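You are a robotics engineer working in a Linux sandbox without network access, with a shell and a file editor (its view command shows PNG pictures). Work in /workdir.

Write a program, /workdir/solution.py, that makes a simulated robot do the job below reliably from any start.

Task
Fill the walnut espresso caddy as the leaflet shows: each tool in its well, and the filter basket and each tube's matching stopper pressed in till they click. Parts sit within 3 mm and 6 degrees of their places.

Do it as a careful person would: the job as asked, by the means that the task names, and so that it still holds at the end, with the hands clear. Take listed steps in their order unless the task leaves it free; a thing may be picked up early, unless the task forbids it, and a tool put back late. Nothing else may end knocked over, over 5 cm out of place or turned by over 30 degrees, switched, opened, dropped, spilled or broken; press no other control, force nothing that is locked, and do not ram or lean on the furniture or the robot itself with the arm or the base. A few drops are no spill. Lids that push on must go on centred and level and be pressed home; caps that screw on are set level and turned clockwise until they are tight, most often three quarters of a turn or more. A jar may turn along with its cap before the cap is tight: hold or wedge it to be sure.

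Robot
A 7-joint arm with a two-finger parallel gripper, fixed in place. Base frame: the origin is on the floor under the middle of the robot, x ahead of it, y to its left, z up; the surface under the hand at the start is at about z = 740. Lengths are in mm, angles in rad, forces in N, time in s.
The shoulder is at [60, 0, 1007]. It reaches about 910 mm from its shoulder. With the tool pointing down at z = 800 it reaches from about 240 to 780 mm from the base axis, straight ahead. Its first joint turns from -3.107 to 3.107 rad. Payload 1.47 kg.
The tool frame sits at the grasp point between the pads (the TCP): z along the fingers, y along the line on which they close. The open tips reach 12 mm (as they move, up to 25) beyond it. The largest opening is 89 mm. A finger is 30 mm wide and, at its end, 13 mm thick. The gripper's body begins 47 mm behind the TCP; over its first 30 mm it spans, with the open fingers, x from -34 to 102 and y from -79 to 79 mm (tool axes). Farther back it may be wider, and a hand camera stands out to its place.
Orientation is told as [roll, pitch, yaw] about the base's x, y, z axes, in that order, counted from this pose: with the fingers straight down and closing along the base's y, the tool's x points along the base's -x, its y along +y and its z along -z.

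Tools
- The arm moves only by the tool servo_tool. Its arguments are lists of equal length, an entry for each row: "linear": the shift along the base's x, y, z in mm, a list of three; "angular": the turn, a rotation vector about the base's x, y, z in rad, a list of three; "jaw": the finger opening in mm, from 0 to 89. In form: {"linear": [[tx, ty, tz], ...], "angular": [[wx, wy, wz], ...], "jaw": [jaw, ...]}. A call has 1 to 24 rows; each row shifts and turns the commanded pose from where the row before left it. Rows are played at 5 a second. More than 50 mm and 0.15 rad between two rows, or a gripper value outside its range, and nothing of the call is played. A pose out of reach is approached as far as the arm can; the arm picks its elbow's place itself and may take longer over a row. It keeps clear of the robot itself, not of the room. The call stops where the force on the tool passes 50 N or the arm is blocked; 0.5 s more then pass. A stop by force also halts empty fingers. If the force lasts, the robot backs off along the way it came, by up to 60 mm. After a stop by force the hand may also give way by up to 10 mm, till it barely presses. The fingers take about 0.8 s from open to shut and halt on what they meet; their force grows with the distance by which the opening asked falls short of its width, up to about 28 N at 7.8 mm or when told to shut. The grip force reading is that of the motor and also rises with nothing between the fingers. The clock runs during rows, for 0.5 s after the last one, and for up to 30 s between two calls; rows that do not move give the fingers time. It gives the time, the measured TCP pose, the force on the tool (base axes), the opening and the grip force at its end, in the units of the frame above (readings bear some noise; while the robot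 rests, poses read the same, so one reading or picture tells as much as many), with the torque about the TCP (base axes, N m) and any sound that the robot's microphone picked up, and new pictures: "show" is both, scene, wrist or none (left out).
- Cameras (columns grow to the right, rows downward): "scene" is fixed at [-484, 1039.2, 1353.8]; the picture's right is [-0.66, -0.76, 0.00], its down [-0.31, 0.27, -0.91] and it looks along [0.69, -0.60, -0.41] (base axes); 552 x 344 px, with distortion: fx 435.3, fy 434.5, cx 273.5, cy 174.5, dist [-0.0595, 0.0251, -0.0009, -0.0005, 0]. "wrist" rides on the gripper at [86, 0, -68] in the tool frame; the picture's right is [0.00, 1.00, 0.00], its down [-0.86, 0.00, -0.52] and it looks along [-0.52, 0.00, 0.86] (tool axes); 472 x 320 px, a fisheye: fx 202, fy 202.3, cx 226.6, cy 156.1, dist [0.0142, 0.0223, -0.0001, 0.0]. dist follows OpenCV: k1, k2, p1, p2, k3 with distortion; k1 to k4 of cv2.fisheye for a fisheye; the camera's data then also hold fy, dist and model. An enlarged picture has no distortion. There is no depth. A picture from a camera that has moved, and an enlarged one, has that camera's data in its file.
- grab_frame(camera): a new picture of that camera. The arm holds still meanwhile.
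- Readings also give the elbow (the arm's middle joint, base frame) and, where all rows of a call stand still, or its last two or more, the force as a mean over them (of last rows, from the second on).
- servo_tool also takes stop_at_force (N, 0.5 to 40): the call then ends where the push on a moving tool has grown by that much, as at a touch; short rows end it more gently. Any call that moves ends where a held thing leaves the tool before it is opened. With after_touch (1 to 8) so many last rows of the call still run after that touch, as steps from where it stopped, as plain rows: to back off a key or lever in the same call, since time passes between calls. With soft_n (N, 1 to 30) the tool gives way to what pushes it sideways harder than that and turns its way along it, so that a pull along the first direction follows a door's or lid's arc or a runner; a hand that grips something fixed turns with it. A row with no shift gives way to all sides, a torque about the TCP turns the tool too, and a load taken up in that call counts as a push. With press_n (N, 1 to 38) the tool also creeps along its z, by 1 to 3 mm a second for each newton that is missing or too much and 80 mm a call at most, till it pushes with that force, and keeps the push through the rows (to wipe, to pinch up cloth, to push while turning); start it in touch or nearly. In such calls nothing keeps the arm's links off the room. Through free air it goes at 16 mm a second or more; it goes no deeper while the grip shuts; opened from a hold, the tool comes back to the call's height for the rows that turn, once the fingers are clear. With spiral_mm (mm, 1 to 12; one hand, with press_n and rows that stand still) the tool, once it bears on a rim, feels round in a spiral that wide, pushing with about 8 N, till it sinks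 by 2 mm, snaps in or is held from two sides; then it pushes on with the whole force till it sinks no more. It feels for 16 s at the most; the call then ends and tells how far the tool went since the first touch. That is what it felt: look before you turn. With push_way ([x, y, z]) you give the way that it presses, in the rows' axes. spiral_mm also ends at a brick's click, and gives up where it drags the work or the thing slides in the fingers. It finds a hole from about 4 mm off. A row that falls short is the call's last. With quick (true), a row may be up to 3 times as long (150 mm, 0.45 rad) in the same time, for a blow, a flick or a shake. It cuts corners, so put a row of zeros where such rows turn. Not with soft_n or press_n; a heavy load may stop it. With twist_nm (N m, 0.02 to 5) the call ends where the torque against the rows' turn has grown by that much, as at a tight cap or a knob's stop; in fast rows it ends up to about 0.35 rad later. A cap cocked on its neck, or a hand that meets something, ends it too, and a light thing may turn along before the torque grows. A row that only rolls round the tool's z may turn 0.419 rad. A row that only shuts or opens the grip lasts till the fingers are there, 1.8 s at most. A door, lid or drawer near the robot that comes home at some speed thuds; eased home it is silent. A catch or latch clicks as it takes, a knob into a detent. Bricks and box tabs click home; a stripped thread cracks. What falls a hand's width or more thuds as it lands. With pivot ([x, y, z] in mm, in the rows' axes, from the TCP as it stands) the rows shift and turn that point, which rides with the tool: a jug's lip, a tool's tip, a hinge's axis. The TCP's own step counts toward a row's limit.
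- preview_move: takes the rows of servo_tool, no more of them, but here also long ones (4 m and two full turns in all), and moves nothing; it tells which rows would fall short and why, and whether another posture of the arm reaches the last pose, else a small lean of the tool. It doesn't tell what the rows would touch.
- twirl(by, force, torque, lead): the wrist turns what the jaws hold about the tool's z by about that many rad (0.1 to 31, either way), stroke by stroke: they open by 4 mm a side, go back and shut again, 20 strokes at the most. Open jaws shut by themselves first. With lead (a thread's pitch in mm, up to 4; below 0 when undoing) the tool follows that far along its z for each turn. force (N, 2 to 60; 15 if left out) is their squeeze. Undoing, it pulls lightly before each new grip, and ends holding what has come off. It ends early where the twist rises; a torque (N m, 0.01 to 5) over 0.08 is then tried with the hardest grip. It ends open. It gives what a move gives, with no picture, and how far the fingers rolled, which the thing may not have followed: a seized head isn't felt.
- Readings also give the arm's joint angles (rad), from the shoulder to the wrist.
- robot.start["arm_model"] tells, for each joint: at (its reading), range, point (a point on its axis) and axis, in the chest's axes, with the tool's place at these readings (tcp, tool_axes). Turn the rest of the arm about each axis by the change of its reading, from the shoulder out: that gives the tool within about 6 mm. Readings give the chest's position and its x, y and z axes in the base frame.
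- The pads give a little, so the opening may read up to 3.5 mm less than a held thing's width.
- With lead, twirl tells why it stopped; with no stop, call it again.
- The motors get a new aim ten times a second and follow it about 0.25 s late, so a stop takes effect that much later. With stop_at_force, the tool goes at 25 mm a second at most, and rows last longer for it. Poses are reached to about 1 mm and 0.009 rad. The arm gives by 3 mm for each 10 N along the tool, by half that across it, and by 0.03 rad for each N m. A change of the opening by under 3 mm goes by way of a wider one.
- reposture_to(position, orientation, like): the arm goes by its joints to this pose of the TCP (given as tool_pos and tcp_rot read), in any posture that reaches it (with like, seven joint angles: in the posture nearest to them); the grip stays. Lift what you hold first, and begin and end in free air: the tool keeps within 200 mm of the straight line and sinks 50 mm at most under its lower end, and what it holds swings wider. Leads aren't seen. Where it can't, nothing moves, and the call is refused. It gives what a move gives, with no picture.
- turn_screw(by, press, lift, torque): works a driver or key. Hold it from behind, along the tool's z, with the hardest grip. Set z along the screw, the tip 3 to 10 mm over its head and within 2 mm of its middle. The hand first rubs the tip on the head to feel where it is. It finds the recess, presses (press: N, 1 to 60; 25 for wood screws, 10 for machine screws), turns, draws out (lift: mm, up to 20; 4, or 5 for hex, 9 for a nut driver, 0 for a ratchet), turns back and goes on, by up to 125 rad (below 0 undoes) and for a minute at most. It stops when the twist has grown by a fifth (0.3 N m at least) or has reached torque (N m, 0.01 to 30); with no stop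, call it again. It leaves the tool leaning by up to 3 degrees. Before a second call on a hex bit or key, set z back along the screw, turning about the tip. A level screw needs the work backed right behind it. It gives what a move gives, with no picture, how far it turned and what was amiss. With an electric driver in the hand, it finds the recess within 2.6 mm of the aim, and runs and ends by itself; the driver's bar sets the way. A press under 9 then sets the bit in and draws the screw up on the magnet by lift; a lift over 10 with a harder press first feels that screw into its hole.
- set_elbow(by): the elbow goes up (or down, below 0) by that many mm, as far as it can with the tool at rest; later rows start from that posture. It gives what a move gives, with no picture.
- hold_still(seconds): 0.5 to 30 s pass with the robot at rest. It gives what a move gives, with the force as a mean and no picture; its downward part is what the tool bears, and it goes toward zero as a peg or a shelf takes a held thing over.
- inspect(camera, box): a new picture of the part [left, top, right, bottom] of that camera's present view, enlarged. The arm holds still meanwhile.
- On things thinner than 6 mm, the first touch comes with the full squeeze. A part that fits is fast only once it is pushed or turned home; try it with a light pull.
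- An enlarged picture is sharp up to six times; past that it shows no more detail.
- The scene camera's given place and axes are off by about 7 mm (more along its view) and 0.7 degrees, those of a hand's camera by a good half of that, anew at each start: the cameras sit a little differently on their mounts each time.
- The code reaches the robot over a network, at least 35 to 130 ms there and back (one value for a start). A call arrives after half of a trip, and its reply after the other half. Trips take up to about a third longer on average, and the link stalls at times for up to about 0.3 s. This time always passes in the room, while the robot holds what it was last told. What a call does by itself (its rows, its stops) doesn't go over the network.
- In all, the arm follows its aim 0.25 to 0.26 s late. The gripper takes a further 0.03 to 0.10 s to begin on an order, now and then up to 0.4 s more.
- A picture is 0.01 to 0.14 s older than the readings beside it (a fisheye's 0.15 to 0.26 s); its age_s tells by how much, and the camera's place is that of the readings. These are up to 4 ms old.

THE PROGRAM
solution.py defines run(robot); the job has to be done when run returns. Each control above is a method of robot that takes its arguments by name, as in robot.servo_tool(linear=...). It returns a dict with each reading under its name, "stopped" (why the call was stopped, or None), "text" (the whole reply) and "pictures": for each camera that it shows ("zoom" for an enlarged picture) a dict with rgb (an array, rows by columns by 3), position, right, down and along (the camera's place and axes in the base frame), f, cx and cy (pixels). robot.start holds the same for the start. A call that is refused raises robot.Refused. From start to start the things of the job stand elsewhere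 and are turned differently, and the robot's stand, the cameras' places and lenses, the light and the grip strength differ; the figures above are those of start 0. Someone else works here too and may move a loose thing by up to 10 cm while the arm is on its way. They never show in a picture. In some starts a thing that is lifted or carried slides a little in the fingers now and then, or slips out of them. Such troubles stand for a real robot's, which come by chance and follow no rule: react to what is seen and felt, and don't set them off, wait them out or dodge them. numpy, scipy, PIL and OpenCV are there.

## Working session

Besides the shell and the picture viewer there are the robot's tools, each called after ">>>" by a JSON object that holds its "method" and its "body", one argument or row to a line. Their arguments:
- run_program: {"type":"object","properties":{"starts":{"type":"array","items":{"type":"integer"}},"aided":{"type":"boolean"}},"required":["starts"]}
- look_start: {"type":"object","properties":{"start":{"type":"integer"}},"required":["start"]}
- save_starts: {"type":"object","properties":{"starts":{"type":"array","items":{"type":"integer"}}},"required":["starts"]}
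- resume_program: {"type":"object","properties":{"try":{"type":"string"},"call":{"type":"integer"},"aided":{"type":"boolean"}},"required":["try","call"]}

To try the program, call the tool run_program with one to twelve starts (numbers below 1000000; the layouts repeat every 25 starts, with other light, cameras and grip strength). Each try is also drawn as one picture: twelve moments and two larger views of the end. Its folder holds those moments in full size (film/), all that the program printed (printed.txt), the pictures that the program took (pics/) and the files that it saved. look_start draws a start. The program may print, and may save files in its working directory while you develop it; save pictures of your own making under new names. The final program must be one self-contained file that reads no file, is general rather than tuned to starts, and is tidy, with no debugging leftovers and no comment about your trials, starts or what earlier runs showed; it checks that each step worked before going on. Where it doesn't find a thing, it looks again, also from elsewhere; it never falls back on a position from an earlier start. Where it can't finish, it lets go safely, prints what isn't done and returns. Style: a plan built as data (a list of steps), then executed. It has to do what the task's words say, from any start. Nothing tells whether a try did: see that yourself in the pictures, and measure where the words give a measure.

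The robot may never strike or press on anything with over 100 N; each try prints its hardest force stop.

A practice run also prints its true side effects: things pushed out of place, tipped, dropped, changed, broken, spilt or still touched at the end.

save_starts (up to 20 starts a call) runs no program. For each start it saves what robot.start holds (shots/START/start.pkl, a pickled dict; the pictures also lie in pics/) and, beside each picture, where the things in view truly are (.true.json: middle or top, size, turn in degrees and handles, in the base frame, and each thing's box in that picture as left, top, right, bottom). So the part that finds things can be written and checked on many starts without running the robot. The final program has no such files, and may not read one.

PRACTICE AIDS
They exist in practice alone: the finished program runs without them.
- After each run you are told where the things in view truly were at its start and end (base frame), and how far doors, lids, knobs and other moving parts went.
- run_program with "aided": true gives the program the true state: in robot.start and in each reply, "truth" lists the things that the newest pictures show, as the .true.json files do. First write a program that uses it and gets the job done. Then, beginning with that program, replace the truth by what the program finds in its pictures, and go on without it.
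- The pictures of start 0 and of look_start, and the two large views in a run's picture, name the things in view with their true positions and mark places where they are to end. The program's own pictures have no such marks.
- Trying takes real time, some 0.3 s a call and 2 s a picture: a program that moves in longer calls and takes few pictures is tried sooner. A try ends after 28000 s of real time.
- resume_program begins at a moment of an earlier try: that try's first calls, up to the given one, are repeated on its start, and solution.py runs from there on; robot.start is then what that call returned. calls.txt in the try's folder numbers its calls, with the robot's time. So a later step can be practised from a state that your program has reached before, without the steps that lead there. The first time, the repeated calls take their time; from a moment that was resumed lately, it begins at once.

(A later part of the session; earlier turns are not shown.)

```bash
cd /workdir; sed -n 190,430p tr.txt | cut -c1-80
```

```text
   filter basket          [678, 6, 765] [59, 59, 26] -55 0 r=618 
   portafilter            [763, 92, 766] [168, 70, 34] -22 6 r=708 
   red bean tube          [690, 246, 794] [25, 25, 85] -125 0 r=676 
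   red tube stopper       [521, 499, 762] [27, 27, 21] -165 0 r=679 
   shot glass             [295, 425, 780] [42, 42, 56] -45 0 r=485 
   shot glass             [742, 298, 780] [42, 42, 56] -97 0 r=744 
   teal bean tube         [321, 248, 782] [25, 25, 85] 172 0 r=360 
   teal tube stopper      [313, 531, 762] [27, 27, 21] 161 0 r=588 
   walnut espresso caddy  [468, 270, 774] [324, 152, 44] -45 0 r=489 
   yellow bean tube       [226, 346, 782] [25, 25, 85] -108 0 r=383 
   yellow tube stopper    [409, 516, 762] [27, 27, 21] 171 0 r=622 
--- 12 16
   basket brush           [589, 384, 806] [14, 14, 108] -45 0 r=653 
   black dosing cup       [319, 531, 781] [53, 53, 58] 40 0 r=590 
   coffee tamper          [225, 443, 789] [51, 51, 74] 147 0 r=472 
   copper coffee leveller [223, 658, 764] [57, 57, 34] -24 17 r=677 
   espresso caddy board   [476, 349, 756] [760, 320, 32] -45 0 r=543 
   filter basket          [630, 40, 765] [59, 59, 26] 92 0 r=571 
   portafilter            [743, 185, 766] [168, 70, 34] 106 6 r=707 
   red bean tube          [428, 456, 794] [25, 25, 85] 65 0 r=585 
   red tube stopper       [181, 479, 762] [27, 27, 21] 38 0 r=494 
   shot glass             [539, 590, 761] [42, 42, 56] 137 90 r=759 
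   shot glass             [559, 335, 780] [42, 42, 56] -133 0 r=601 
   teal bean tube         [590, 144, 794] [25, 25, 85] 53 0 r=549 
   teal tube stopper      [307, 749, 750] [27, 27, 21] -26 0 r=788 
   walnut espresso caddy  [432, 305, 774] [324, 152, 44] -45 0 r=481 
   yellow bean tube       [381, 559, 794] [25, 25, 85] -39 0 r=644 
   yellow tube stopper    [622, 445, 752] [27, 27, 21] -19 9 r=716 
--- 13 16
   basket brush           [538, -295, 806] [14, 14, 108] -90 0 r=561 
   black dosing cup       [284, -7, 781] [53, 53, 58] 42 0 r=224 
   coffee tamper          [433, -10, 789] [51, 51, 74] -90 0 r=373 
   copper coffee leveller [357, 101, 769] [57, 57, 34] -49 0 r=313 
   espresso caddy board   [433, -240, 756] [760, 320, 32] -90 0 r=443 
   filter basket          [286, -538, 765] [59, 59, 26] -144 0 r=583 
   portafilter            [412, -578, 766] [168, 70, 34] -81 6 r=676 
   red bean tube          [518, 30, 794] [25, 25, 85] -107 0 r=458 
   red tube stopper       [520, 169, 750] [27, 27, 21] 13 0 r=490 
   shot glass             [552, -530, 780] [42, 42, 56] 85 0 r=723 
   shot glass             [592, -221, 780] [42, 42, 56] 64 0 r=576 
   teal bean tube         [462, 98, 794] [25, 25, 85] -60 0 r=413 
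   teal tube stopper      [590, 60, 762] [27, 27, 21] 88 0 r=533 
   walnut espresso caddy  [371, -240, 774] [324, 152, 44] -90 0 r=392 
   yellow bean tube       [489, -101, 794] [25, 25, 85] 22 0 r=440 
   yellow tube stopper    [357, -14, 762] [27, 27, 21] -131 0 r=297 
--- 14 16
   basket brush           [538, -195, 806] [14, 14, 108] -90 0 r=516 
   black dosing cup       [470, 192, 781] [53, 53, 58] 52 0 r=452 
   coffee tamper          [578, 51, 789] [51, 51, 74] 177 0 r=520 
   copper coffee leveller [361, 212, 769] [57, 57, 34] -157 0 r=368 
   espresso caddy board   [433, -140, 756] [760, 320, 32] -90 0 r=398 
   filter basket          [306, -356, 765] [59, 59, 26] 34 0 r=432 
   portafilter            [512, -467, 766] [168, 70, 34] -4 6 r=649 
   red bean tube          [590, -26, 794] [25, 25, 85] -22 0 r=530 
   red tube stopper       [389, 283, 750] [27, 27, 21] 110 0 r=433 
   shot glass             [276, 237, 780] [42, 42, 56] 91 0 r=320 
   shot glass             [366, -479, 780] [42, 42, 56] 115 0 r=568 
   teal bean tube         [650, -182, 753] [25, 25, 85] 91 90 r=617 
   teal tube stopper      [532, 277, 750] [27, 27, 21] -103 0 r=547 
   walnut espresso caddy  [371, -140, 774] [324, 152, 44] -90 0 r=341 
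   yellow bean tube       [615, -256, 782] [25, 25, 85] 116 0 r=611 
   yellow tube stopper    [586, 156, 762] [27, 27, 21] -60 0 r=548 
--- 15 16
   basket brush           [660, 172, 806] [14, 14, 108] -45 0 r=624 
   black dosing cup       [239, 250, 781] [53, 53, 58] 136 0 r=307 
   coffee tamper          [369, 536, 782] [51, 51, 74] -31 16 r=618 
   copper coffee leveller [182, 351, 763] [57, 57, 34] -25 13 r=371 
   espresso caddy board   [547, 137, 756] [760, 320, 32] -45 0 r=505 
   filter basket          [606, -105, 765] [59, 59, 26] -134 0 r=556 
   portafilter            [768, -152, 766] [168, 70, 34] -104 6 r=724 
   red bean tube          [387, 291, 794] [25, 25, 85] -94 0 r=437 
   red tube stopper       [371, 424, 762] [27, 27, 21] -13 0 r=525 
   shot glass             [455, 442, 780] [42, 42, 56] 84 0 r=592 
   shot glass             [831, 38, 780] [42, 42, 56] 174 0 r=771 
   teal bean tube         [721, 180, 794] [25, 25, 85] 19 0 r=685 
   teal tube stopper      [649, 250, 762] [27, 27, 21] 101 0 r=639 
   walnut espresso caddy  [503, 93, 774] [324, 152, 44] -45 0 r=452 
   yellow bean tube       [488, 376, 794] [25, 25, 85] -79 0 r=569 
   yellow tube stopper    [434, 325, 762] [27, 27, 21] -131 0 r=495 
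--- 16 16
   basket brush           [695, 207, 806] [14, 14, 108] -45 0 r=667 
   black dosing cup       [395, 517, 781] [53, 53, 58] -152 0 r=616 
   coffee tamper          [154, 376, 761] [51, 51, 74] 54 99 r=387 
   copper coffee leveller [263, 284, 769] [57, 57, 34] 129 0 r=349 
   espresso caddy board   [582, 172, 756] [760, 320, 32] -45 0 r=549 
   filter basket          [670, -156, 762] [59, 59, 26] -173 24 r=629 
   portafilter            [871, -39, 766] [168, 70, 34] -77 6 r=811 
   red bean tube          [343, 469, 794] [25, 25, 85] 111 0 r=547 
   red tube stopper       [565, 412, 762] [27, 27, 21] 0 0 r=651 
   shot glass             [244, 406, 773] [42, 42, 56] 4 20 r=445 
   shot glass             [738, 118, 780] [42, 42, 56] 51 0 r=688 
   teal bean tube         [673, 364, 765] [25, 25, 85] -20 71 r=712 
   teal tube stopper      [499, 376, 762] [27, 27, 21] 70 0 r=578 
   walnut espresso caddy  [538, 128, 774] [324, 152, 44] -45 0 r=494 
   yellow bean tube       [745, 270, 782] [25, 25, 85] 78 0 r=736 
   yellow tube stopper    [387, 316, 762] [27, 27, 21] 159 0 r=454 
--- 17 16
   basket brush           [589, 243, 806] [14, 14, 108] -45 0 r=582 
   black dosing cup       [251, 418, 781] [53, 53, 58] 57 0 r=459 
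   coffee tamper          [392, 607, 760] [51, 51, 74] 172 99 r=691 
   copper coffee leveller [173, 313, 769] [57, 57, 34] -161 0 r=332 
   espresso caddy board   [476, 207, 756] [760, 320, 32] -45 0 r=464 
   filter basket          [621, 191, 765] [59, 59, 26] 27 0 r=592 
   portafilter            [634, -103, 766] [168, 70, 34] -168 6 r=583 
   red bean tube          [460, 285, 794] [25, 25, 85] -81 0 r=491 
   red tube stopper       [303, 483, 762] [27, 27, 21] -89 0 r=540 
   shot glass             [127, 434, 773] [42, 42, 56] 92 16 r=439 
   shot glass             [725, 149, 780] [42, 42, 56] 140 0 r=681 
   teal bean tube         [579, 22, 794] [25, 25, 85] 28 0 r=519 
   teal tube stopper      [251, 507, 762] [27, 27, 21] 137 0 r=541 
   walnut espresso caddy  [432, 164, 774] [324, 152, 44] -45 0 r=406 
   yellow bean tube       [499, 431, 782] [25, 25, 85] 165 0 r=615 
   yellow tube stopper    [349, 393, 762] [27, 27, 21] -82 0 r=487 
--- 18 15
   basket brush           [624, 278, 806] [14, 14, 108] -45 0 r=628 
   black dosing cup       [295, 614, 769] [53, 53, 58] -173 0 r=657 
   coffee tamper          [576, 388, 789] [51, 51, 74] 177 0 r=645 
   copper coffee leveller [190, 395, 769] [57, 57, 34] 137 0 r=415 
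   filter basket          [664, 230, 765] [59, 59, 26] -88 0 r=646 
   portafilter            [721, -31, 766] [168, 70, 34] -71 6 r=661 
   red bean tube          [256, 419, 794] [25, 25, 85] -102 0 r=462 
   red tube stopper       [428, 426, 762] [27, 27, 21] -13 0 r=562 
   shot glass             [250, 247, 774] [42, 42, 56] -49 22 r=311 
   shot glass             [552, 497, 765] [42, 42, 56] 128 79 r=699 
   teal bean tube         [752, 169, 794] [25, 25, 85] 84 0 r=712 
   teal tube stopper      [392, 569, 762] [27, 27, 21] 172 0 r=658 
   walnut espresso caddy  [468, 199, 774] [324, 152, 44] -45 0 r=453 
   yellow bean tube       [223, 542, 782] [25, 25, 85] -92 0 r=565 
   yellow tube stopper    [445, 496, 762] [27, 27, 21] 102 0 r=627 
--- 19 16
   basket brush           [624, 349, 806] [14, 14, 108] -45 0 r=663 
   black dosing cup       [268, 590, 781] [53, 53, 58] 95 0 r=625 
   coffee tamper          [335, 515, 789] [51, 51, 74] 91 0 r=583 
   copper coffee leveller [146, 524, 763] [57, 57, 34] 20 14 r=531 
   espresso caddy board   [511, 313, 756] [760, 320, 32] -45 0 r=548 
   filter basket          [578, 64, 765] [59, 59, 26] 28 0 r=521 
   portafilter            [695, 7, 766] [168, 70, 34] 72 6 r=635 
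   red bean tube          [683, 435, 752] [25, 25, 85] -45 90 r=759 
   red tube stopper       [361, 656, 762] [27, 27, 21] -121 0 r=721 
   shot glass             [257, 405, 780] [42, 42, 56] -152 0 r=450 
   shot glass             [711, 315, 780] [42, 42, 56] 67 0 r=723 
   teal bean tube         [749, 185, 794] [25, 25, 85] 28 0 r=713 
   teal tube stopper      [542, 499, 762] [27, 27, 21] -164 0 r=693 
   walnut espresso caddy  [468, 270, 774] [324, 152, 44] -45 0 r=489 
   yellow bean tube       [533, 358, 794] [25, 25, 85] 15 0 r=593 
   yellow tube stopper    [479, 560, 762] [27, 27, 21] -140 0 r=699 
--- 20 16
   basket brush           [554, 349, 806] [14, 14, 108] -45 0 r=604 
   black dosing cup       [162, 604, 775] [53, 53, 58] -35 18 r=612 
   coffee tamper          [503, 535, 760] [51, 51, 74] 107 99 r=694 
   copper coffee leveller [94, 535, 764] [57, 57, 34] 172 15 r=536 
   espresso caddy board   [441, 313, 756] [760, 320, 32] -45 0 r=493 
   filter basket          [702, 200, 765] [59, 59, 26] 122 0 r=672 
   portafilter            [523, -1, 763] [168, 70, 34] -31 12 r=463 
   red bean tube          [273, 458, 794] [25, 25, 85] 4 0 r=505 
   red tube stopper       [380, 566, 762] [27, 27, 21] -46 0 r=650 
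   shot glass             [161, 373, 780] [42, 42, 56] 151 0 r=386 
   shot glass             [668, 272, 780] [42, 42, 56] 66 0 r=666 
   teal bean tube         [671, 111, 794] [25, 25, 85] -152 0 r=621 
   teal tube stopper      [334, 483, 762] [27, 27, 21] -87 0 r=555 
   walnut espresso caddy  [397, 270, 774] [324, 152, 44] -45 0 r=431 
   yellow bean tube       [367, 685, 752] [25, 25, 85] -47 90 r=750 
   yellow tube stopper    [156, 476, 762] [27, 27, 21] 32 0 r=485 
--- 21 16
   basket brush           [554, 349, 806] [14, 14, 108] -45 0 r=604 
   black dosing cup       [185, 529, 781] [53, 53, 58] 138 0 r=543 
   coffee tamper          [174, 416, 789] [51, 51, 74] 21 0 r=431 
   copper coffee leveller [102, 554, 757] [57, 57, 34] -57 0 r=555 
   espresso caddy board   [440, 313, 756] [760, 320, 32] -45 0 r=492 
   filter basket          [575, 52, 765] [59, 59, 26] -75 0 r=517 
   portafilter            [701, 114, 766] [168, 70, 34] 170 6 r=651 
   red bean tube          [641, 268, 794] [25, 25, 85] 128 0 r=639 
   red tube stopper       [260, 413, 762] [27, 27, 21] -151 0 r=458 
   shot glass             [472, 598, 761] [42, 42, 56] 140 90 r=726 
   shot glass             [643, 373, 768] [42, 42, 56] -171 0 r=692 
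   teal bean tube         [325, 508, 794] [25, 25, 85] -131 0 r=572 
   teal tube stopper      [480, 366, 762] [27, 27, 21] 164 0 r=557 
   walnut espresso caddy  [397, 270, 774] [324, 152, 44] -45 0 r=431 
   yellow bean tube       [436, 436, 794] [25, 25, 85] 146 0 r=575 
   yellow tube stopper    [187, 311, 750] [27, 27, 21] 34 0 r=335 
--- 22 16
   basket brush           [624, 207, 806] [14, 14, 108] -45 0 r=600 
   black dosing cup       [313, 543, 775] [53, 53, 58] 28 18 r=599 
   coffee tamper          [101, 402, 760] [51, 51, 74] -91 99 r=404 
   copper coffee leveller [396, 440, 769] [57, 57, 34] -4 0 r=553 
   espresso caddy board   [511, 172, 756] [760, 320, 32] -45 0 r=482 
   filter basket          [629, -146, 765] [59, 59, 26] 90 0 r=587 
   portafilter            [786, -13, 766] [168, 70, 34] -100 6 r=726 
   red bean tube          [489, 258, 794] [25, 25, 85] 116 0 r=500 
   red tube stopper       [322, 327, 762] [27, 27, 21] -46 0 r=419 
   shot glass             [272, 453, 780] [42, 42, 56] 90 0 r=500 
   shot glass             [650, 128, 780] [42, 42, 56] 58 0 r=603 
   teal bean tube         [641, 255, 794] [25, 25, 85] 42 0 r=634 
   teal tube stopper      [194, 247, 752] [27, 27, 21] -36 9 r=281 
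   walnut espresso caddy  [468, 128, 774] [324, 152, 44] -45 0 r=427 
   yellow bean tube       [372, 351, 794] [25, 25, 85] 172 0 r=469 
   yellow tube stopper    [515, 390, 762] [27, 27, 21] 12 0 r=599 
--- 23 16
   basket brush           [660, 243, 806] [14, 14, 108] -45 0 r=647 
   black dosing cup       [546, 455, 777] [53, 53, 58] -129 26 r=665 
   coffee tamper          [291, 265, 789] [51, 51, 74] -124 0 r=351 
   copper coffee leveller [346, 330, 769] [57, 57, 34] -110 0 r=436 
   espresso caddy board   [547, 207, 756] [760, 320, 32] -45 0 r=529 
   filter basket          [661, -18, 765] [59, 59, 26] -26 0 r=601 
   portafilter            [753, 15, 769] [168, 70, 34] -45 0 r=693 
   red bean tube          [504, 335, 794] [25, 25, 85] 103 0 r=556 
   red tube stopper       [402, 427, 762] [27, 27, 21] -15 0 r=547 
   shot glass             [181, 316, 774] [42, 42, 56] -149 22 r=338 
   shot glass             [844, 38, 780] [42, 42, 56] -36 0 r=784 
   teal bean tube         [700, 164, 794] [25, 25, 85] 82 0 r=660 
   teal tube stopper      [250, 346, 762] [27, 27, 21] 169 0 r=394 
   walnut espresso caddy  [503, 164, 774] [324, 152, 44] -45 0 r=472 
   yellow bean tube       [351, 593, 782] [25, 25, 85] 5 0 r=660 
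   yellow tube stopper    [224, 470, 750] [27, 27, 21] -77 0 r=497 
--- 24 16
   basket brush           [589, 384, 806] [14, 14, 108] -45 0 r=653 
   black dosing cup       [160, 610, 774] [53, 53, 58] 31 15 r=618 
   coffee tamper          [235, 488, 789] [51, 51, 74] 41 0 r=518 
   copper coffee leveller [291, 737, 763] [57, 57, 34] -180 14 r=772 
   espresso caddy board   [476, 349, 756] [760, 320, 32] -45 0 r=543 
   filter basket          [616, 57, 765] [59, 59, 26] 87 0 r=558 
   portafilter            [716, 136, 768] [168, 70, 34] -38 1 r=669 
   red bean tube          [269, 632, 794] [25, 25, 85] -111 0 r=665 
   red tube stopper       [372, 710, 753] [27, 27, 21] 155 66 r=775 
   shot glass             [316, 593, 780] [42, 42, 56] 137 0 r=645 
   shot glass             [712, 261, 780] [42, 42, 56] -147 0 r=702 
   teal bean tube         [497, 547, 794] [25, 25, 85] 113 0 r=700 
   teal tube stopper      [262, 558, 762] [27, 27, 21] -5 0 r=593 
   walnut espresso caddy  [432, 305, 774] [324, 152, 44] -45 0 r=481 
   yellow bean tube       [422, 574, 794] [25, 25, 85] 26 0 r=678 
   yellow tube stopper    [299, 261, 753] [27, 27, 21] 136 90 r=353 
```

```bash
cd /workdir; cat > solution.py <<'E'
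import numpy as np, cv2, pickle
def run(robot):
    print([m for m in dir(robot) if not m.startswith('_')])
    def z(n,box,cam='scene'):
        r=robot.inspect(camera=cam,box=box)
        p=r['pictures']['zoom']
        print(n,{a:(b if a!='rgb' else b.shape) for a,b in p.items()}, r['text'])
        cv2.imwrite(n+'.png',p['rgb'][:,:,::-1])
    z('z0',[40,85,230,240])
    z('z1',[45,90,135,150])
    z('z2',[110,90,200,150])
    z('z3',[60,135,150,195])
    z('z4',[135,130,225,190])
    z('z5',[75,180,165,240])
    z('z6',[140,165,230,225])
    z('z7',[240,165,380,255])
    z('z8',[200,30,400,200],'wrist')
E
```

```text
(no output)
```

>>> {"method": "run_program", "body": {
  "starts": [1],
  "aided": true
}}

```text
start 1: the program ran to its end; ended at 1 s after 9 calls; force stops 0; side effects: none; picture: runs/004_start1/film.png
truly, at the start (base frame, mm): yellow bean tube middle [558.0, 254.0, 794.0], turned -39.0 degrees; red bean tube middle [678.0, 165.0, 794.0], turned 34.0 degrees; teal bean tube middle [559.0, 393.0, 794.0], turned 167.0 degrees; basket brush middle [660.0, 243.0, 806.0], turned -45.0 degrees; black dosing cup middle [307.0, 481.0, 781.0], turned -104.0 degrees; shot glass middle [292.0, 309.0, 780.0], turned -157.0 degrees; shot glass middle [720.0, 305.0, 768.0], turned 17.0 degrees; coffee tamper middle [415.0, 561.0, 789.0], turned -138.0 degrees; copper coffee leveller middle [237.0, 428.0, 769.0], turned -122.0 degrees; portafilter middle [809.0, 70.0, 766.0], turned 166.0 degrees; yellow tube stopper middle [296.0, 209.0, 750.0], turned 172.0 degrees; red tube stopper middle [614.0, 207.0, 762.0], turned 68.0 degrees; teal tube stopper middle [196.0, 368.0, 762.0], turned -147.0 degrees; filter basket middle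 [677.0, -103.0, 765.0], turned 161.0 degrees; walnut espresso caddy middle [503.0, 164.0, 774.0], turned -45.0 degrees; espresso caddy board middle [547.0, 207.0, 756.0], turned -45.0 degrees
truly, at the end (base frame, mm): yellow bean tube middle [558.0, 254.0, 794.0], turned -39.0 degrees; red bean tube middle [678.0, 165.0, 794.0], turned 34.0 degrees; teal bean tube middle [559.0, 393.0, 794.0], turned 167.0 degrees; basket brush middle [660.0, 243.0, 806.0], turned -45.0 degrees; black dosing cup middle [307.0, 481.0, 781.0], turned -104.0 degrees; shot glass middle [292.0, 309.0, 780.0], turned -157.0 degrees; shot glass middle [720.0, 305.0, 768.0], turned 17.0 degrees; coffee tamper middle [415.0, 561.0, 789.0], turned -138.0 degrees; copper coffee leveller middle [237.0, 428.0, 769.0], turned -122.0 degrees; portafilter middle [809.0, 70.0, 766.0], turned 166.0 degrees; yellow tube stopper middle [296.0, 209.0, 750.0], turned 172.0 degrees; red tube stopper middle [614.0, 207.0, 762.0], turned 68.0 degrees; teal tube stopper middle [196.0, 368.0, 762.0], turned -147.0 degrees; filter basket middle [677.0, -103.0, 765.0], turned 161.0 degrees; walnut espresso caddy middle [503.0, 164.0, 774.0], turned -45.0 degrees; espresso caddy board middle [547.0, 207.0, 756.0], turned -45.0 degrees
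} 2.19 times; it has an f, cx and cy of its own
z1 {'position': array([-277.3,  531.5, 1076. ]), 'right': array([-0.3311, -0.9436,  0.    ]), 'down': array([-0.2419,  0.0849, -0.9666]), 'along': array([ 0.9121, -0.32  , -0.2564]), 'f': 2303.2, 'cx': 1325.5, 'cy': 485.7, 'age_s': 0.076, 'rgb': (347, 552, 3)} 5.65 times; it has an f, cx and cy of its own
z2 {'position': array([-277.3,  531.5, 1076. ]), 'right': array([-0.3311, -0.9436,  0.    ]), 'down': array([-0.2419,  0.0849, -0.9666]), 'along': array([ 0.9121, -0.32  , -0.2564]), 'f': 2322.3, 'cx': 955.6, 'cy': 486.4, 'age_s': 0.072, 'rgb': (347, 552, 3)} 5.69 times; it has an f, cx and cy of its own
z3 {'position': array([-277.3,  531.5, 1076. ]), 'right': array([-0.3311, -0.9436,  0.    ]), 'down': array([-0.2419,  0.0849, -0.9666]), 'along': array([ 0.9121, -0.32  , -0.2564]), 'f': 2319.1, 'cx': 1243.9, 'cy': 227.4, 'age_s': 0.068, 'rgb': (347, 552, 3)} 5.68 times; it has an f, cx and cy of its own
z4 {'position': array([-277.3,  531.5, 1076. ]), 'right': array([-0.3311, -0.9436,  0.    ]), 'down': array([-0.2419,  0.0849, -0.9666]), 'along': array([ 0.9121, -0.32  , -0.2564]), 'f': 2335.3, 'cx': 813.9, 'cy': 256.6, 'age_s': 0.064, 'rgb': (347, 552, 3)} 5.72 times; it has an f, cx and cy of its own
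z5 {'position': array([-277.3,  531.5, 1076. ]), 'right': array([-0.3311, -0.9436,  0.    ]), 'down': array([-0.2419,  0.0849, -0.9666]), 'along': array([ 0.9121, -0.32  , -0.2564]), 'f': 2315.9, 'cx': 1156.3, 'cy': -31.7, 'age_s': 0.08, 'rgb': (347, 552, 3)} 5.68 times; it has an f, cx and cy of its own
z6 {'position': array([-277.3,  531.5, 1076. ]), 'right': array([-0.3311, -0.9436,  0.    ]), 'down': array([-0.2419,  0.0849, -0.9666]), 'along': array([ 0.9121, -0.32  , -0.2564]), 'f': 2335.3, 'cx': 784.9, 'cy': 54.5, 'age_s': 0.066, 'rgb': (347, 552, 3)} 5.72 times; it has an f, cx and cy of its own
z7 {'position': array([-277.3,  531.5, 1076. ]), 'right': array([-0.3311, -0.9436,  0.    ]), 'down': array([-0.2419,  0.0849, -0.9666]), 'along': array([ 0.9121, -0.32  , -0.2564]), 'f': 1557.6, 'cx': 135.3, 'cy': 36.3, 'age_s': 0.062, 'rgb': (347, 552, 3)} 3.82 times; it has an f, cx and cy of its own
z8 {'position': array([ 374.5,   35.4, 1109.3]), 'right': array([0.0012, 1.    , 0.0011]), 'down': array([ 0.8559, -0.0016,  0.517 ]), 'along': array([ 5.170e-01,  3.000e-04, -8.559e-01]), 'f': 320.8, 'cx': 48.3, 'cy': 343.5, 'age_s': 0.188, 'rgb': (472, 472, 3)} 1.59 times; it has an f, cx and cy of its own
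```

```bash
cd /workdir; ls -R runs/004_start1; cat runs/004_start1/printed.txt | head -5; cd runs/004_start1; python3 -c "
import cv2,numpy as np
ims=[cv2.resize(cv2.imread(f'z{i}.png'),None,fx=1.6,fy=1.6,interpolation=cv2.INTER_CUBIC) for i in range(0,8)]
print([i.shape for i in ims])
cv2.imwrite('/workdir/v/a.png',np.vstack([np.hstack(ims[1:3]),np.hstack(ims[3:5]),np.hstack(ims[5:7])]))
"
```

```text
runs/004_start1:
calls.txt
film
film.png
pics
printed.txt
solution.py
z0.png
z1.png
z2.png
z3.png
z4.png
z5.png
z6.png
z7.png
z8.png

runs/004_start1/film:
00_0s.png
01_0s.png
02_0s.png
03_0s.png
04_0s.png
05_0s.png
06_1s.png
07_1s.png
08_1s.png
09_1s.png
10_1s.png
11_1s.png

runs/004_start1/pics:
000_scene.json
000_scene.png
000_wrist.json
000_wrist.png
001_zoom.json
001_zoom.png
002_zoom.json
002_zoom.png
003_zoom.json
003_zoom.png
004_zoom.json
004_zoom.png
005_zoom.json
005_zoom.png
006_zoom.json
006_zoom.png
007_zoom.json
007_zoom.png
008_zoom.json
008_zoom.png
009_zoom.json
009_zoom.png
['Refused', 'start']
z0 {'position': array([-277.3,  531.5, 1076. ]), 'right': array([-0.3311, -0.9436,  0.    ]), 'down': array([-0.2419,  0.0849, -0.9666]), 'along': array([ 0.9121, -0.32  , -0.2564]), 'f': 894.0, 'cx': 584.1, 'cy': 199.8, 'age_s': 0.07, 'rgb': (347, 552, 3)} 2.19 times; it has an f, cx and cy of its own
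z1 {'position': array([-277.3,  531.5, 1076. ]), 'right': array([-0.3311, -0.9436,  0.    ]), 'down': array([-0.2419,  0.0849, -0.9666]), 'along': array([ 0.9121, -0.32  , -0.2564]), 'f': 2303.2, 'cx': 1325.5, 'cy': 485.7, 'age_s': 0.076, 'rgb': (347, 552, 3)} 5.65 times; it has an f, cx and cy of its own
z2 {'position': array([-277.3,  531.5, 1076. ]), 'right': array([-0.3311, -0.9436,  0.    ]), 'down': array([-0.2419,  0.0849, -0.9666]), 'along': array([ 0.9121, -0.32  , -0.2564]), 'f': 2322.3, 'cx': 955.6, 'cy': 486.4, 'age_s': 0.072, 'rgb': (347, 552, 3)} 5.69 times; it has an f, cx and cy of its own
z3 {'position': array([-277.3,  531.5, 1076. ]), 'right': array([-0.3311, -0.9436,  0.    ]), 'down': array([-0.2419,  0.0849, -0.9666]), 'along': array([ 0.9121, -0.32  , -0.2564]), 'f': 2319.1, 'cx': 1243.9, 'cy': 227.4, 'age_s': 0.068, 'rgb': (347, 552, 3)} 5.68 times; it has an f, cx and cy of its own
[(555, 883, 3), (555, 883, 3), (555, 883, 3), (555, 883, 3), (555, 883, 3), (555, 883, 3), (555, 883, 3), (555, 883, 3)]
```

View /workdir/v/a.png

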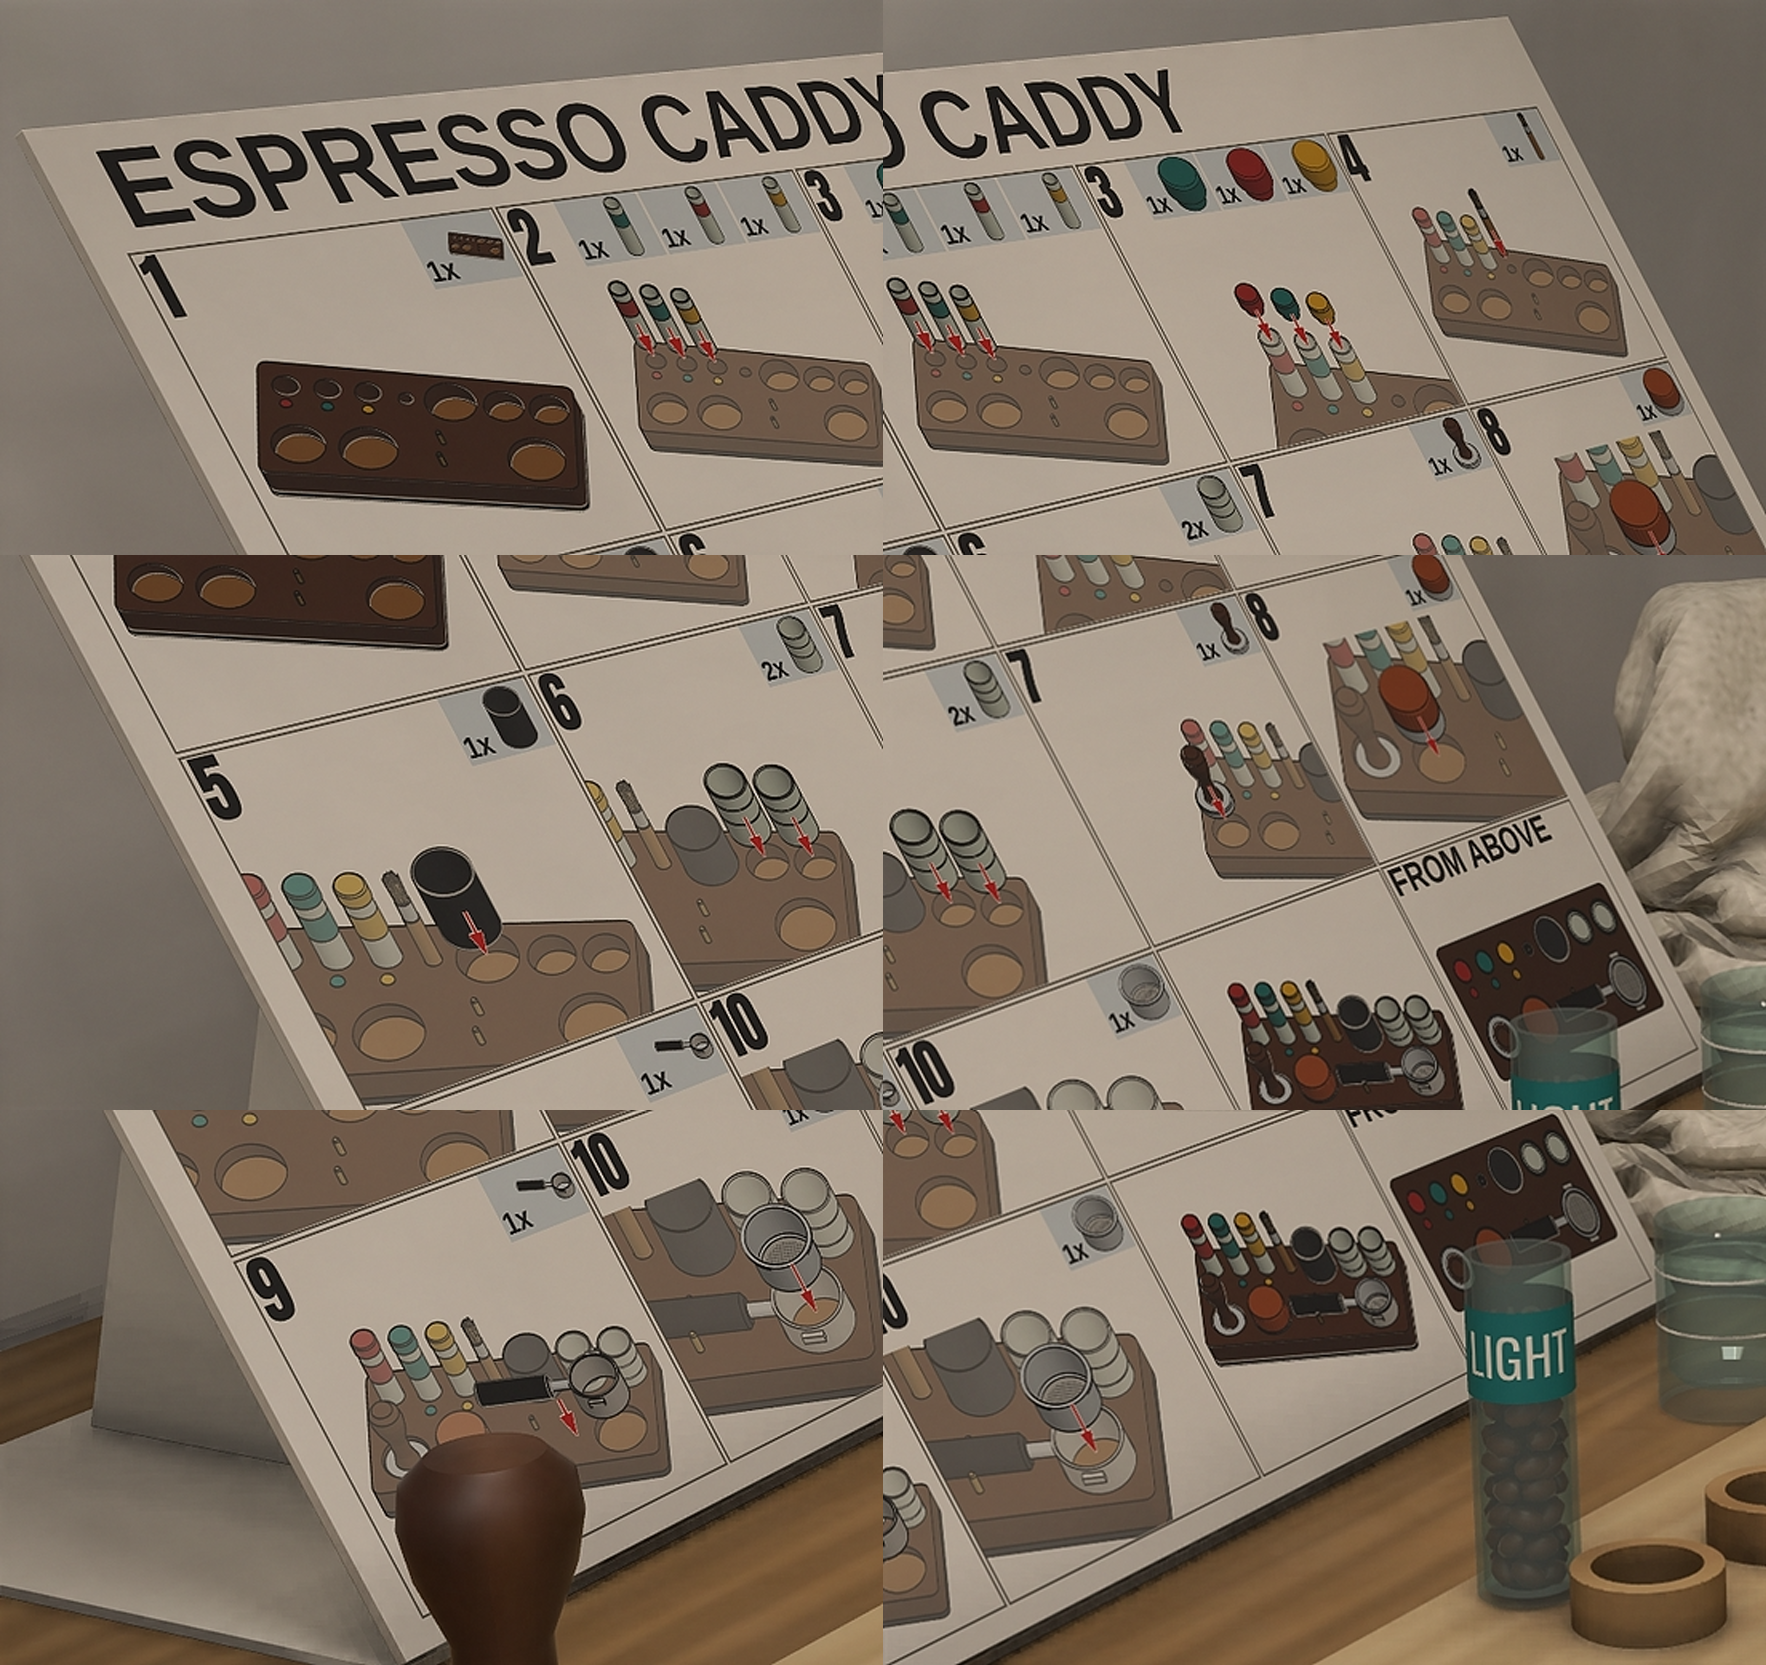

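View /workdir/runs/004_start1/film.png

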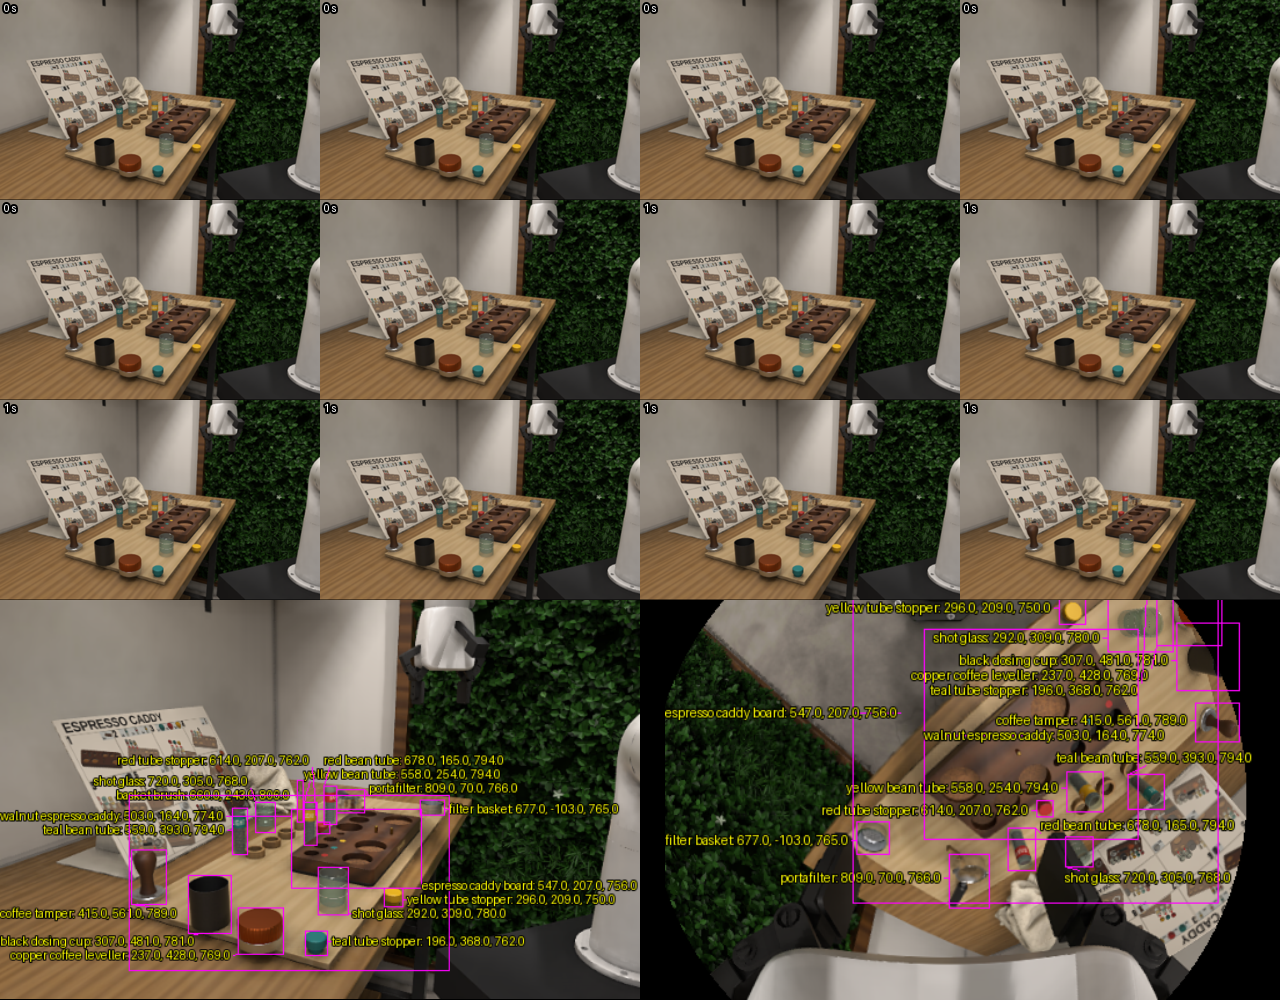

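```bash
cd /workdir
cat > xlib.py <<'E'
import numpy as np, cv2, pickle, time
from scipy.spatial.transform import Rotation as Rot
R0=np.diag([-1.,1,-1])
def rv(v): return Rot.from_rotvec(v).as_matrix()
def Rz(a): return rv([0,0,a])
class Arm:
    def __init__(s,robot):
        s.r=robot; s.take(robot.start); s.jaw=89.; s.log=[]
        w=robot.start['pictures']['wrist']; s.w={k:v for k,v in w.items() if k!='rgb'}
        s.mR=s.R.T@np.array([w['right'],w['down'],w['along']]).T; s.mp=s.R.T@(w['position']-s.p)
    def take(s,r):
        s.last=r; s.p=np.array(r['tool_pos'],float); s.R=Rot.from_euler('xyz',r['tcp_rot']).as_matrix()@R0
        return r
    def go(s,p,R=None,jaw=None,step=40,astep=0.13,**k):
        R=s.R if R is None else R
        if jaw is not None: s.jaw=jaw
        d=np.array(p,float)-s.p; w=Rot.from_matrix(R@s.R.T).as_rotvec()
        n=int(max(1,np.ceil(np.linalg.norm(d)/step),np.ceil(np.linalg.norm(w)/astep)))
        m=n
        while m>0:
            c=min(m,24); m-=c
            r=s.take(s.r.servo_tool(linear=[list(d/n)]*c,angular=[list(w/n)]*c,jaw=[s.jaw]*c,**k))
            if r['stopped']: print('STOP',r['stopped']); break
        return r
    def fish(s,X):
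        c=(np.atleast_2d(X)-(s.p+s.R@s.mp))@(s.R@s.mR)
        rr=np.hypot(c[:,0],c[:,1])+1e-9; t=np.arctan2(rr,c[:,2]); k=s.w['dist']
        td=t*(1+k[0]*t**2+k[1]*t**4+k[2]*t**6+k[3]*t**8)
        return np.c_[s.w['cx']+s.w['f']*td*c[:,0]/rr,s.w['cy']+s.w['fy']*td*c[:,1]/rr]
    def keep(s,tag,r,cam):
        p=dict(r['pictures'][cam]); p.update(tag=tag,p=s.p.copy(),R=s.R.copy(),truth=r.get('truth'),q=s.last.get('joint angles'),jaw=s.last['grip_width'])
        s.log.append(p); return p
    def zoom(s,tag,X,half):
        u=s.fish(X)[0]; h=half/np.linalg.norm(np.array(X)-(s.p+s.R@s.mp))*202
        b=[max(0,u[0]-h),max(0,u[1]-h),min(472,u[0]+h),min(320,u[1]+h)]
        return s.keep(tag,s.r.inspect(camera='wrist',box=[int(round(x)) for x in b]),'zoom')
    def szoom(s,tag,X,half):
        c=s.r.start['pictures']['scene']; d=np.array(X)-c['position']; x,y,z=d@c['right'],d@c['down'],d@c['along']
        u=np.array([x,y])/z; u=u*(1+c['dist'][0]*(u@u))*c['f']+[c['cx'],c['cy']]; h=half/z*c['f']
        b=[max(0,u[0]-1.5*h),max(0,u[1]-h),min(552,u[0]+1.5*h),min(344,u[1]+h)]
        return s.keep(tag,s.r.inspect(camera='scene',box=[int(round(x)) for x in b]),'zoom')
    def save(s,n='log.pkl'): pickle.dump(s.log,open(n,'wb'))
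E
cat > e1.py <<'E'
def run(robot):
    a=Arm(robot); t0=time.time()
    T={t['name']+('2' if t['name']=='shot glass' and t['centre'][0]>500 else ''):np.array(t['centre']) for t in robot.start['truth']}
    C=T['walnut espresso caddy']
    print(robot.preview_move(linear=[[450,0,-240]],angular=[[0,0,0]],jaw=[89]))
    print(robot.preview_move(linear=[[50,0,-40]],angular=[[0,0,0]],jaw=[89]))
    for yaw,tilt in [(0.785,0),(0.785,0.4),(-0.785,0),(-0.785,0.4),(-2.0,0.2),(2.0,0.2)]:
        R=Rz(yaw)@rv([0,tilt,0])@R0
        ax=R@a.mR[:,2]; ax=ax-0.15*(R@a.mR[:,1]); ax/=np.linalg.norm(ax)
        cam=C-ax*300
        r=a.go(cam-R@a.mp,R); print(cam-R@a.mp,r['text'])
        a.keep('raw',robot.grab_frame(camera='wrist'),'wrist')
        a.zoom('caddy',C,175)
        u=Rz(-np.pi/4)[:,0]
        a.zoom('caddyL',C-u*80,95); a.zoom('caddyR',C+u*80,95)
    a.go([450,250,950],Rz(0.785)@R0)
    for n in T:
        if 'caddy' in n: continue
        a.szoom(n,T[n],70)
    a.save()
E
cat xlib.py e1.py > solution.py
```

```text
(no output)
```

>>> {"method": "run_program", "body": {
  "starts": [1],
  "aided": true
}}

```text
start 1: the program ran to its end; ended at 22 s after 47 calls; force stops 0; side effects: none; picture: runs/005_start1/film.png
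truly, at the start (base frame, mm): yellow bean tube middle [558.0, 254.0, 794.0], turned -39.0 degrees; red bean tube middle [678.0, 165.0, 794.0], turned 34.0 degrees; teal bean tube middle [559.0, 393.0, 794.0], turned 167.0 degrees; basket brush middle [660.0, 243.0, 806.0], turned -45.0 degrees; black dosing cup middle [307.0, 481.0, 781.0], turned -104.0 degrees; shot glass middle [292.0, 309.0, 780.0], turned -157.0 degrees; shot glass middle [720.0, 305.0, 768.0], turned 17.0 degrees; coffee tamper middle [415.0, 561.0, 789.0], turned -138.0 degrees; copper coffee leveller middle [237.0, 428.0, 769.0], turned -122.0 degrees; portafilter middle [809.0, 70.0, 766.0], turned 166.0 degrees; yellow tube stopper middle [296.0, 209.0, 750.0], turned 172.0 degrees; red tube stopper middle [614.0, 207.0, 762.0], turned 68.0 degrees; teal tube stopper middle [196.0, 368.0, 762.0], turned -147.0 degrees; filter basket middle [677.0, -103.0, 765.0], turned 161.0 degrees; walnut espresso caddy middle [503.0, 164.0, 774.0], turned -45.0 degrees; espresso caddy board middle [547.0, 207.0, 756.0], turned -45.0 degrees
truly, at the end (base frame, mm): yellow bean tube middle [558.0, 254.0, 794.0], turned -39.0 degrees; red bean tube middle [678.0, 165.0, 794.0], turned 34.0 degrees; teal bean tube middle [559.0, 393.0, 794.0], turned 167.0 degrees; basket brush middle [660.0, 243.0, 806.0], turned -45.0 degrees; black dosing cup middle [307.0, 481.0, 781.0], turned -104.0 degrees; shot glass middle [292.0, 309.0, 780.0], turned -157.0 degrees; shot glass middle [720.0, 305.0, 768.0], turned 17.0 degrees; coffee tamper middle [415.0, 561.0, 789.0], turned -138.0 degrees; copper coffee leveller middle [237.0, 428.0, 769.0], turned -122.0 degrees; portafilter middle [809.0, 70.0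, 766.0], turned 166.0 degrees; yellow tube stopper middle [296.0, 209.0, 750.0], turned 172.0 degrees; red tube stopper middle [614.0, 207.0, 762.0], turned 68.0 degrees; teal tube stopper middle [196.0, 368.0, 762.0], turned -147.0 degrees; filter basket middle [677.0, -103.0, 765.0], turned 161.0 degrees; walnut espresso caddy middle [503.0, 164.0, 774.0], turned -45.0 degrees; espresso caddy board middle [547.0, 207.0, 756.0], turned -45.0 degrees
1]
joints allow a turn about the tool's z of: [6.283, -0.175]
chest position: [-0.0, -0.1, 1007.0]
chest axes: [[1.0, 0.0, 0.0], [0.0, 1.0, 0.0], [0.0, 0.0, 1.0]]
[541.88330232 203.72741687 978.66701596] clock: 4.2
tool_pos: [540.6, 204.6, 980.0]
tcp_rot: [0.004, 0.393, 0.785]
wrist_force: [-0.8, 0.0, 0.4]
moment: [0.0, -0.01, 0.04]
grip_width: 89.0
finger_force: 0.0
joint angles: [2.894, -0.871, -1.874, 1.229, -0.78, 1.963, -3.049]
elbow: [302.5, -7.2, 1184.0]
joints allow a turn about the tool's z of: [6.109, 0.0]
chest position: [-0.1, -0.0, 1007.0]
chest axes: [[1.0, 0.0002, 0.0], [-0.0002, 1.0, 0.0], [0.0, 0.0, 1.0]]
[483.27480427 184.58456031 984.15698609] clock: 7.9
tool_pos: [483.4, 185.6, 982.2]
tcp_rot: [0.0, 0.005, -0.78]
wrist_force: [-0.4, -0.6, 1.1]
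moment: [-0.01, 0.0, -0.03]
grip_width: 89.0
finger_force: 0.0
joint angles: [2.046, -0.536, -1.407, 2.004, -0.548, 1.283, -1.524]
elbow: [172.7, -102.2, 1261.9]
joints allow a turn about the tool's z of: [4.887, -1.92]
chest position: [-0.1, -0.1, 1007.0]
chest axes: [[1.0, 0.0, 0.0], [0.0, 1.0, 0.0], [0.0, 0.0, 1.0]]
[542.75836808 125.14834601 978.66701596] clock: 9.8
tool_pos: [541.7, 124.3, 978.7]
tcp_rot: [-0.001, 0.401, -0.789]
wrist_force: [1.0, 0.2, -0.3]
moment: [0.02, 0.01, -0.02]
grip_width: 89.0
finger_force: 0.0
joint angles: [2.218, -0.813, -1.686, 1.641, -0.419, 1.515, -1.772]
elbow: [233.2, -142.1, 1205.8]
joints allow a turn about the tool's z of: [5.236, -1.745]
chest position: [-0.1, -0.1, 1007.0]
chest axes: [[1.0, -0.0001, 0.0], [0.0001, 1.0, 0.0], [0.0, 0.0, 1.0]]
[497.81302559 151.17877089 985.63052155] clock: 12.9
tool_pos: [498.3, 152.2, 985.3]
tcp_rot: [-0.004, 0.201, -2.003]
wrist_force: [0.6, 0.1, 0.1]
moment: [-0.01, 0.03, -0.01]
grip_width: 89.0
finger_force: 0.1
joint angles: [1.546, -0.358, -1.168, 2.161, -0.227, 0.988, -0.648]
elbow: [107.4, -84.3, 1288.6]
joints allow a turn about the tool's z of: [3.84, -2.967]
chest position: [-0.1, -0.1, 1007.0]
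chest axes: [[1.0, 0.0, 0.0], [0.0, 1.0, 0.0], [0.0, 0.0, 1.0]]
[496.68729455 176.3060298  985.63052155] clock: 17.5
tool_pos: [497.5, 174.8, 986.0]
tcp_rot: [0.002, 0.201, 2.002]
wrist_force: [0.2, 0.2, -0.5]
moment: [-0.02, 0.02, 0.0]
grip_width: 89.0
finger_force: 0.1
joint angles: [1.127, -0.003, -0.656, 1.997, -0.22, 1.166, 1.7]
elbow: [105.7, 24.4, 1299.5]
joints allow a turn about the tool's z of: [1.222, -4.712]
chest position: [-0.1, -0.1, 1007.0]
chest axes: [[1.0, 0.0, 0.0], [0.0, 1.0, 0.0], [0.0, 0.0, 1.0]]
```

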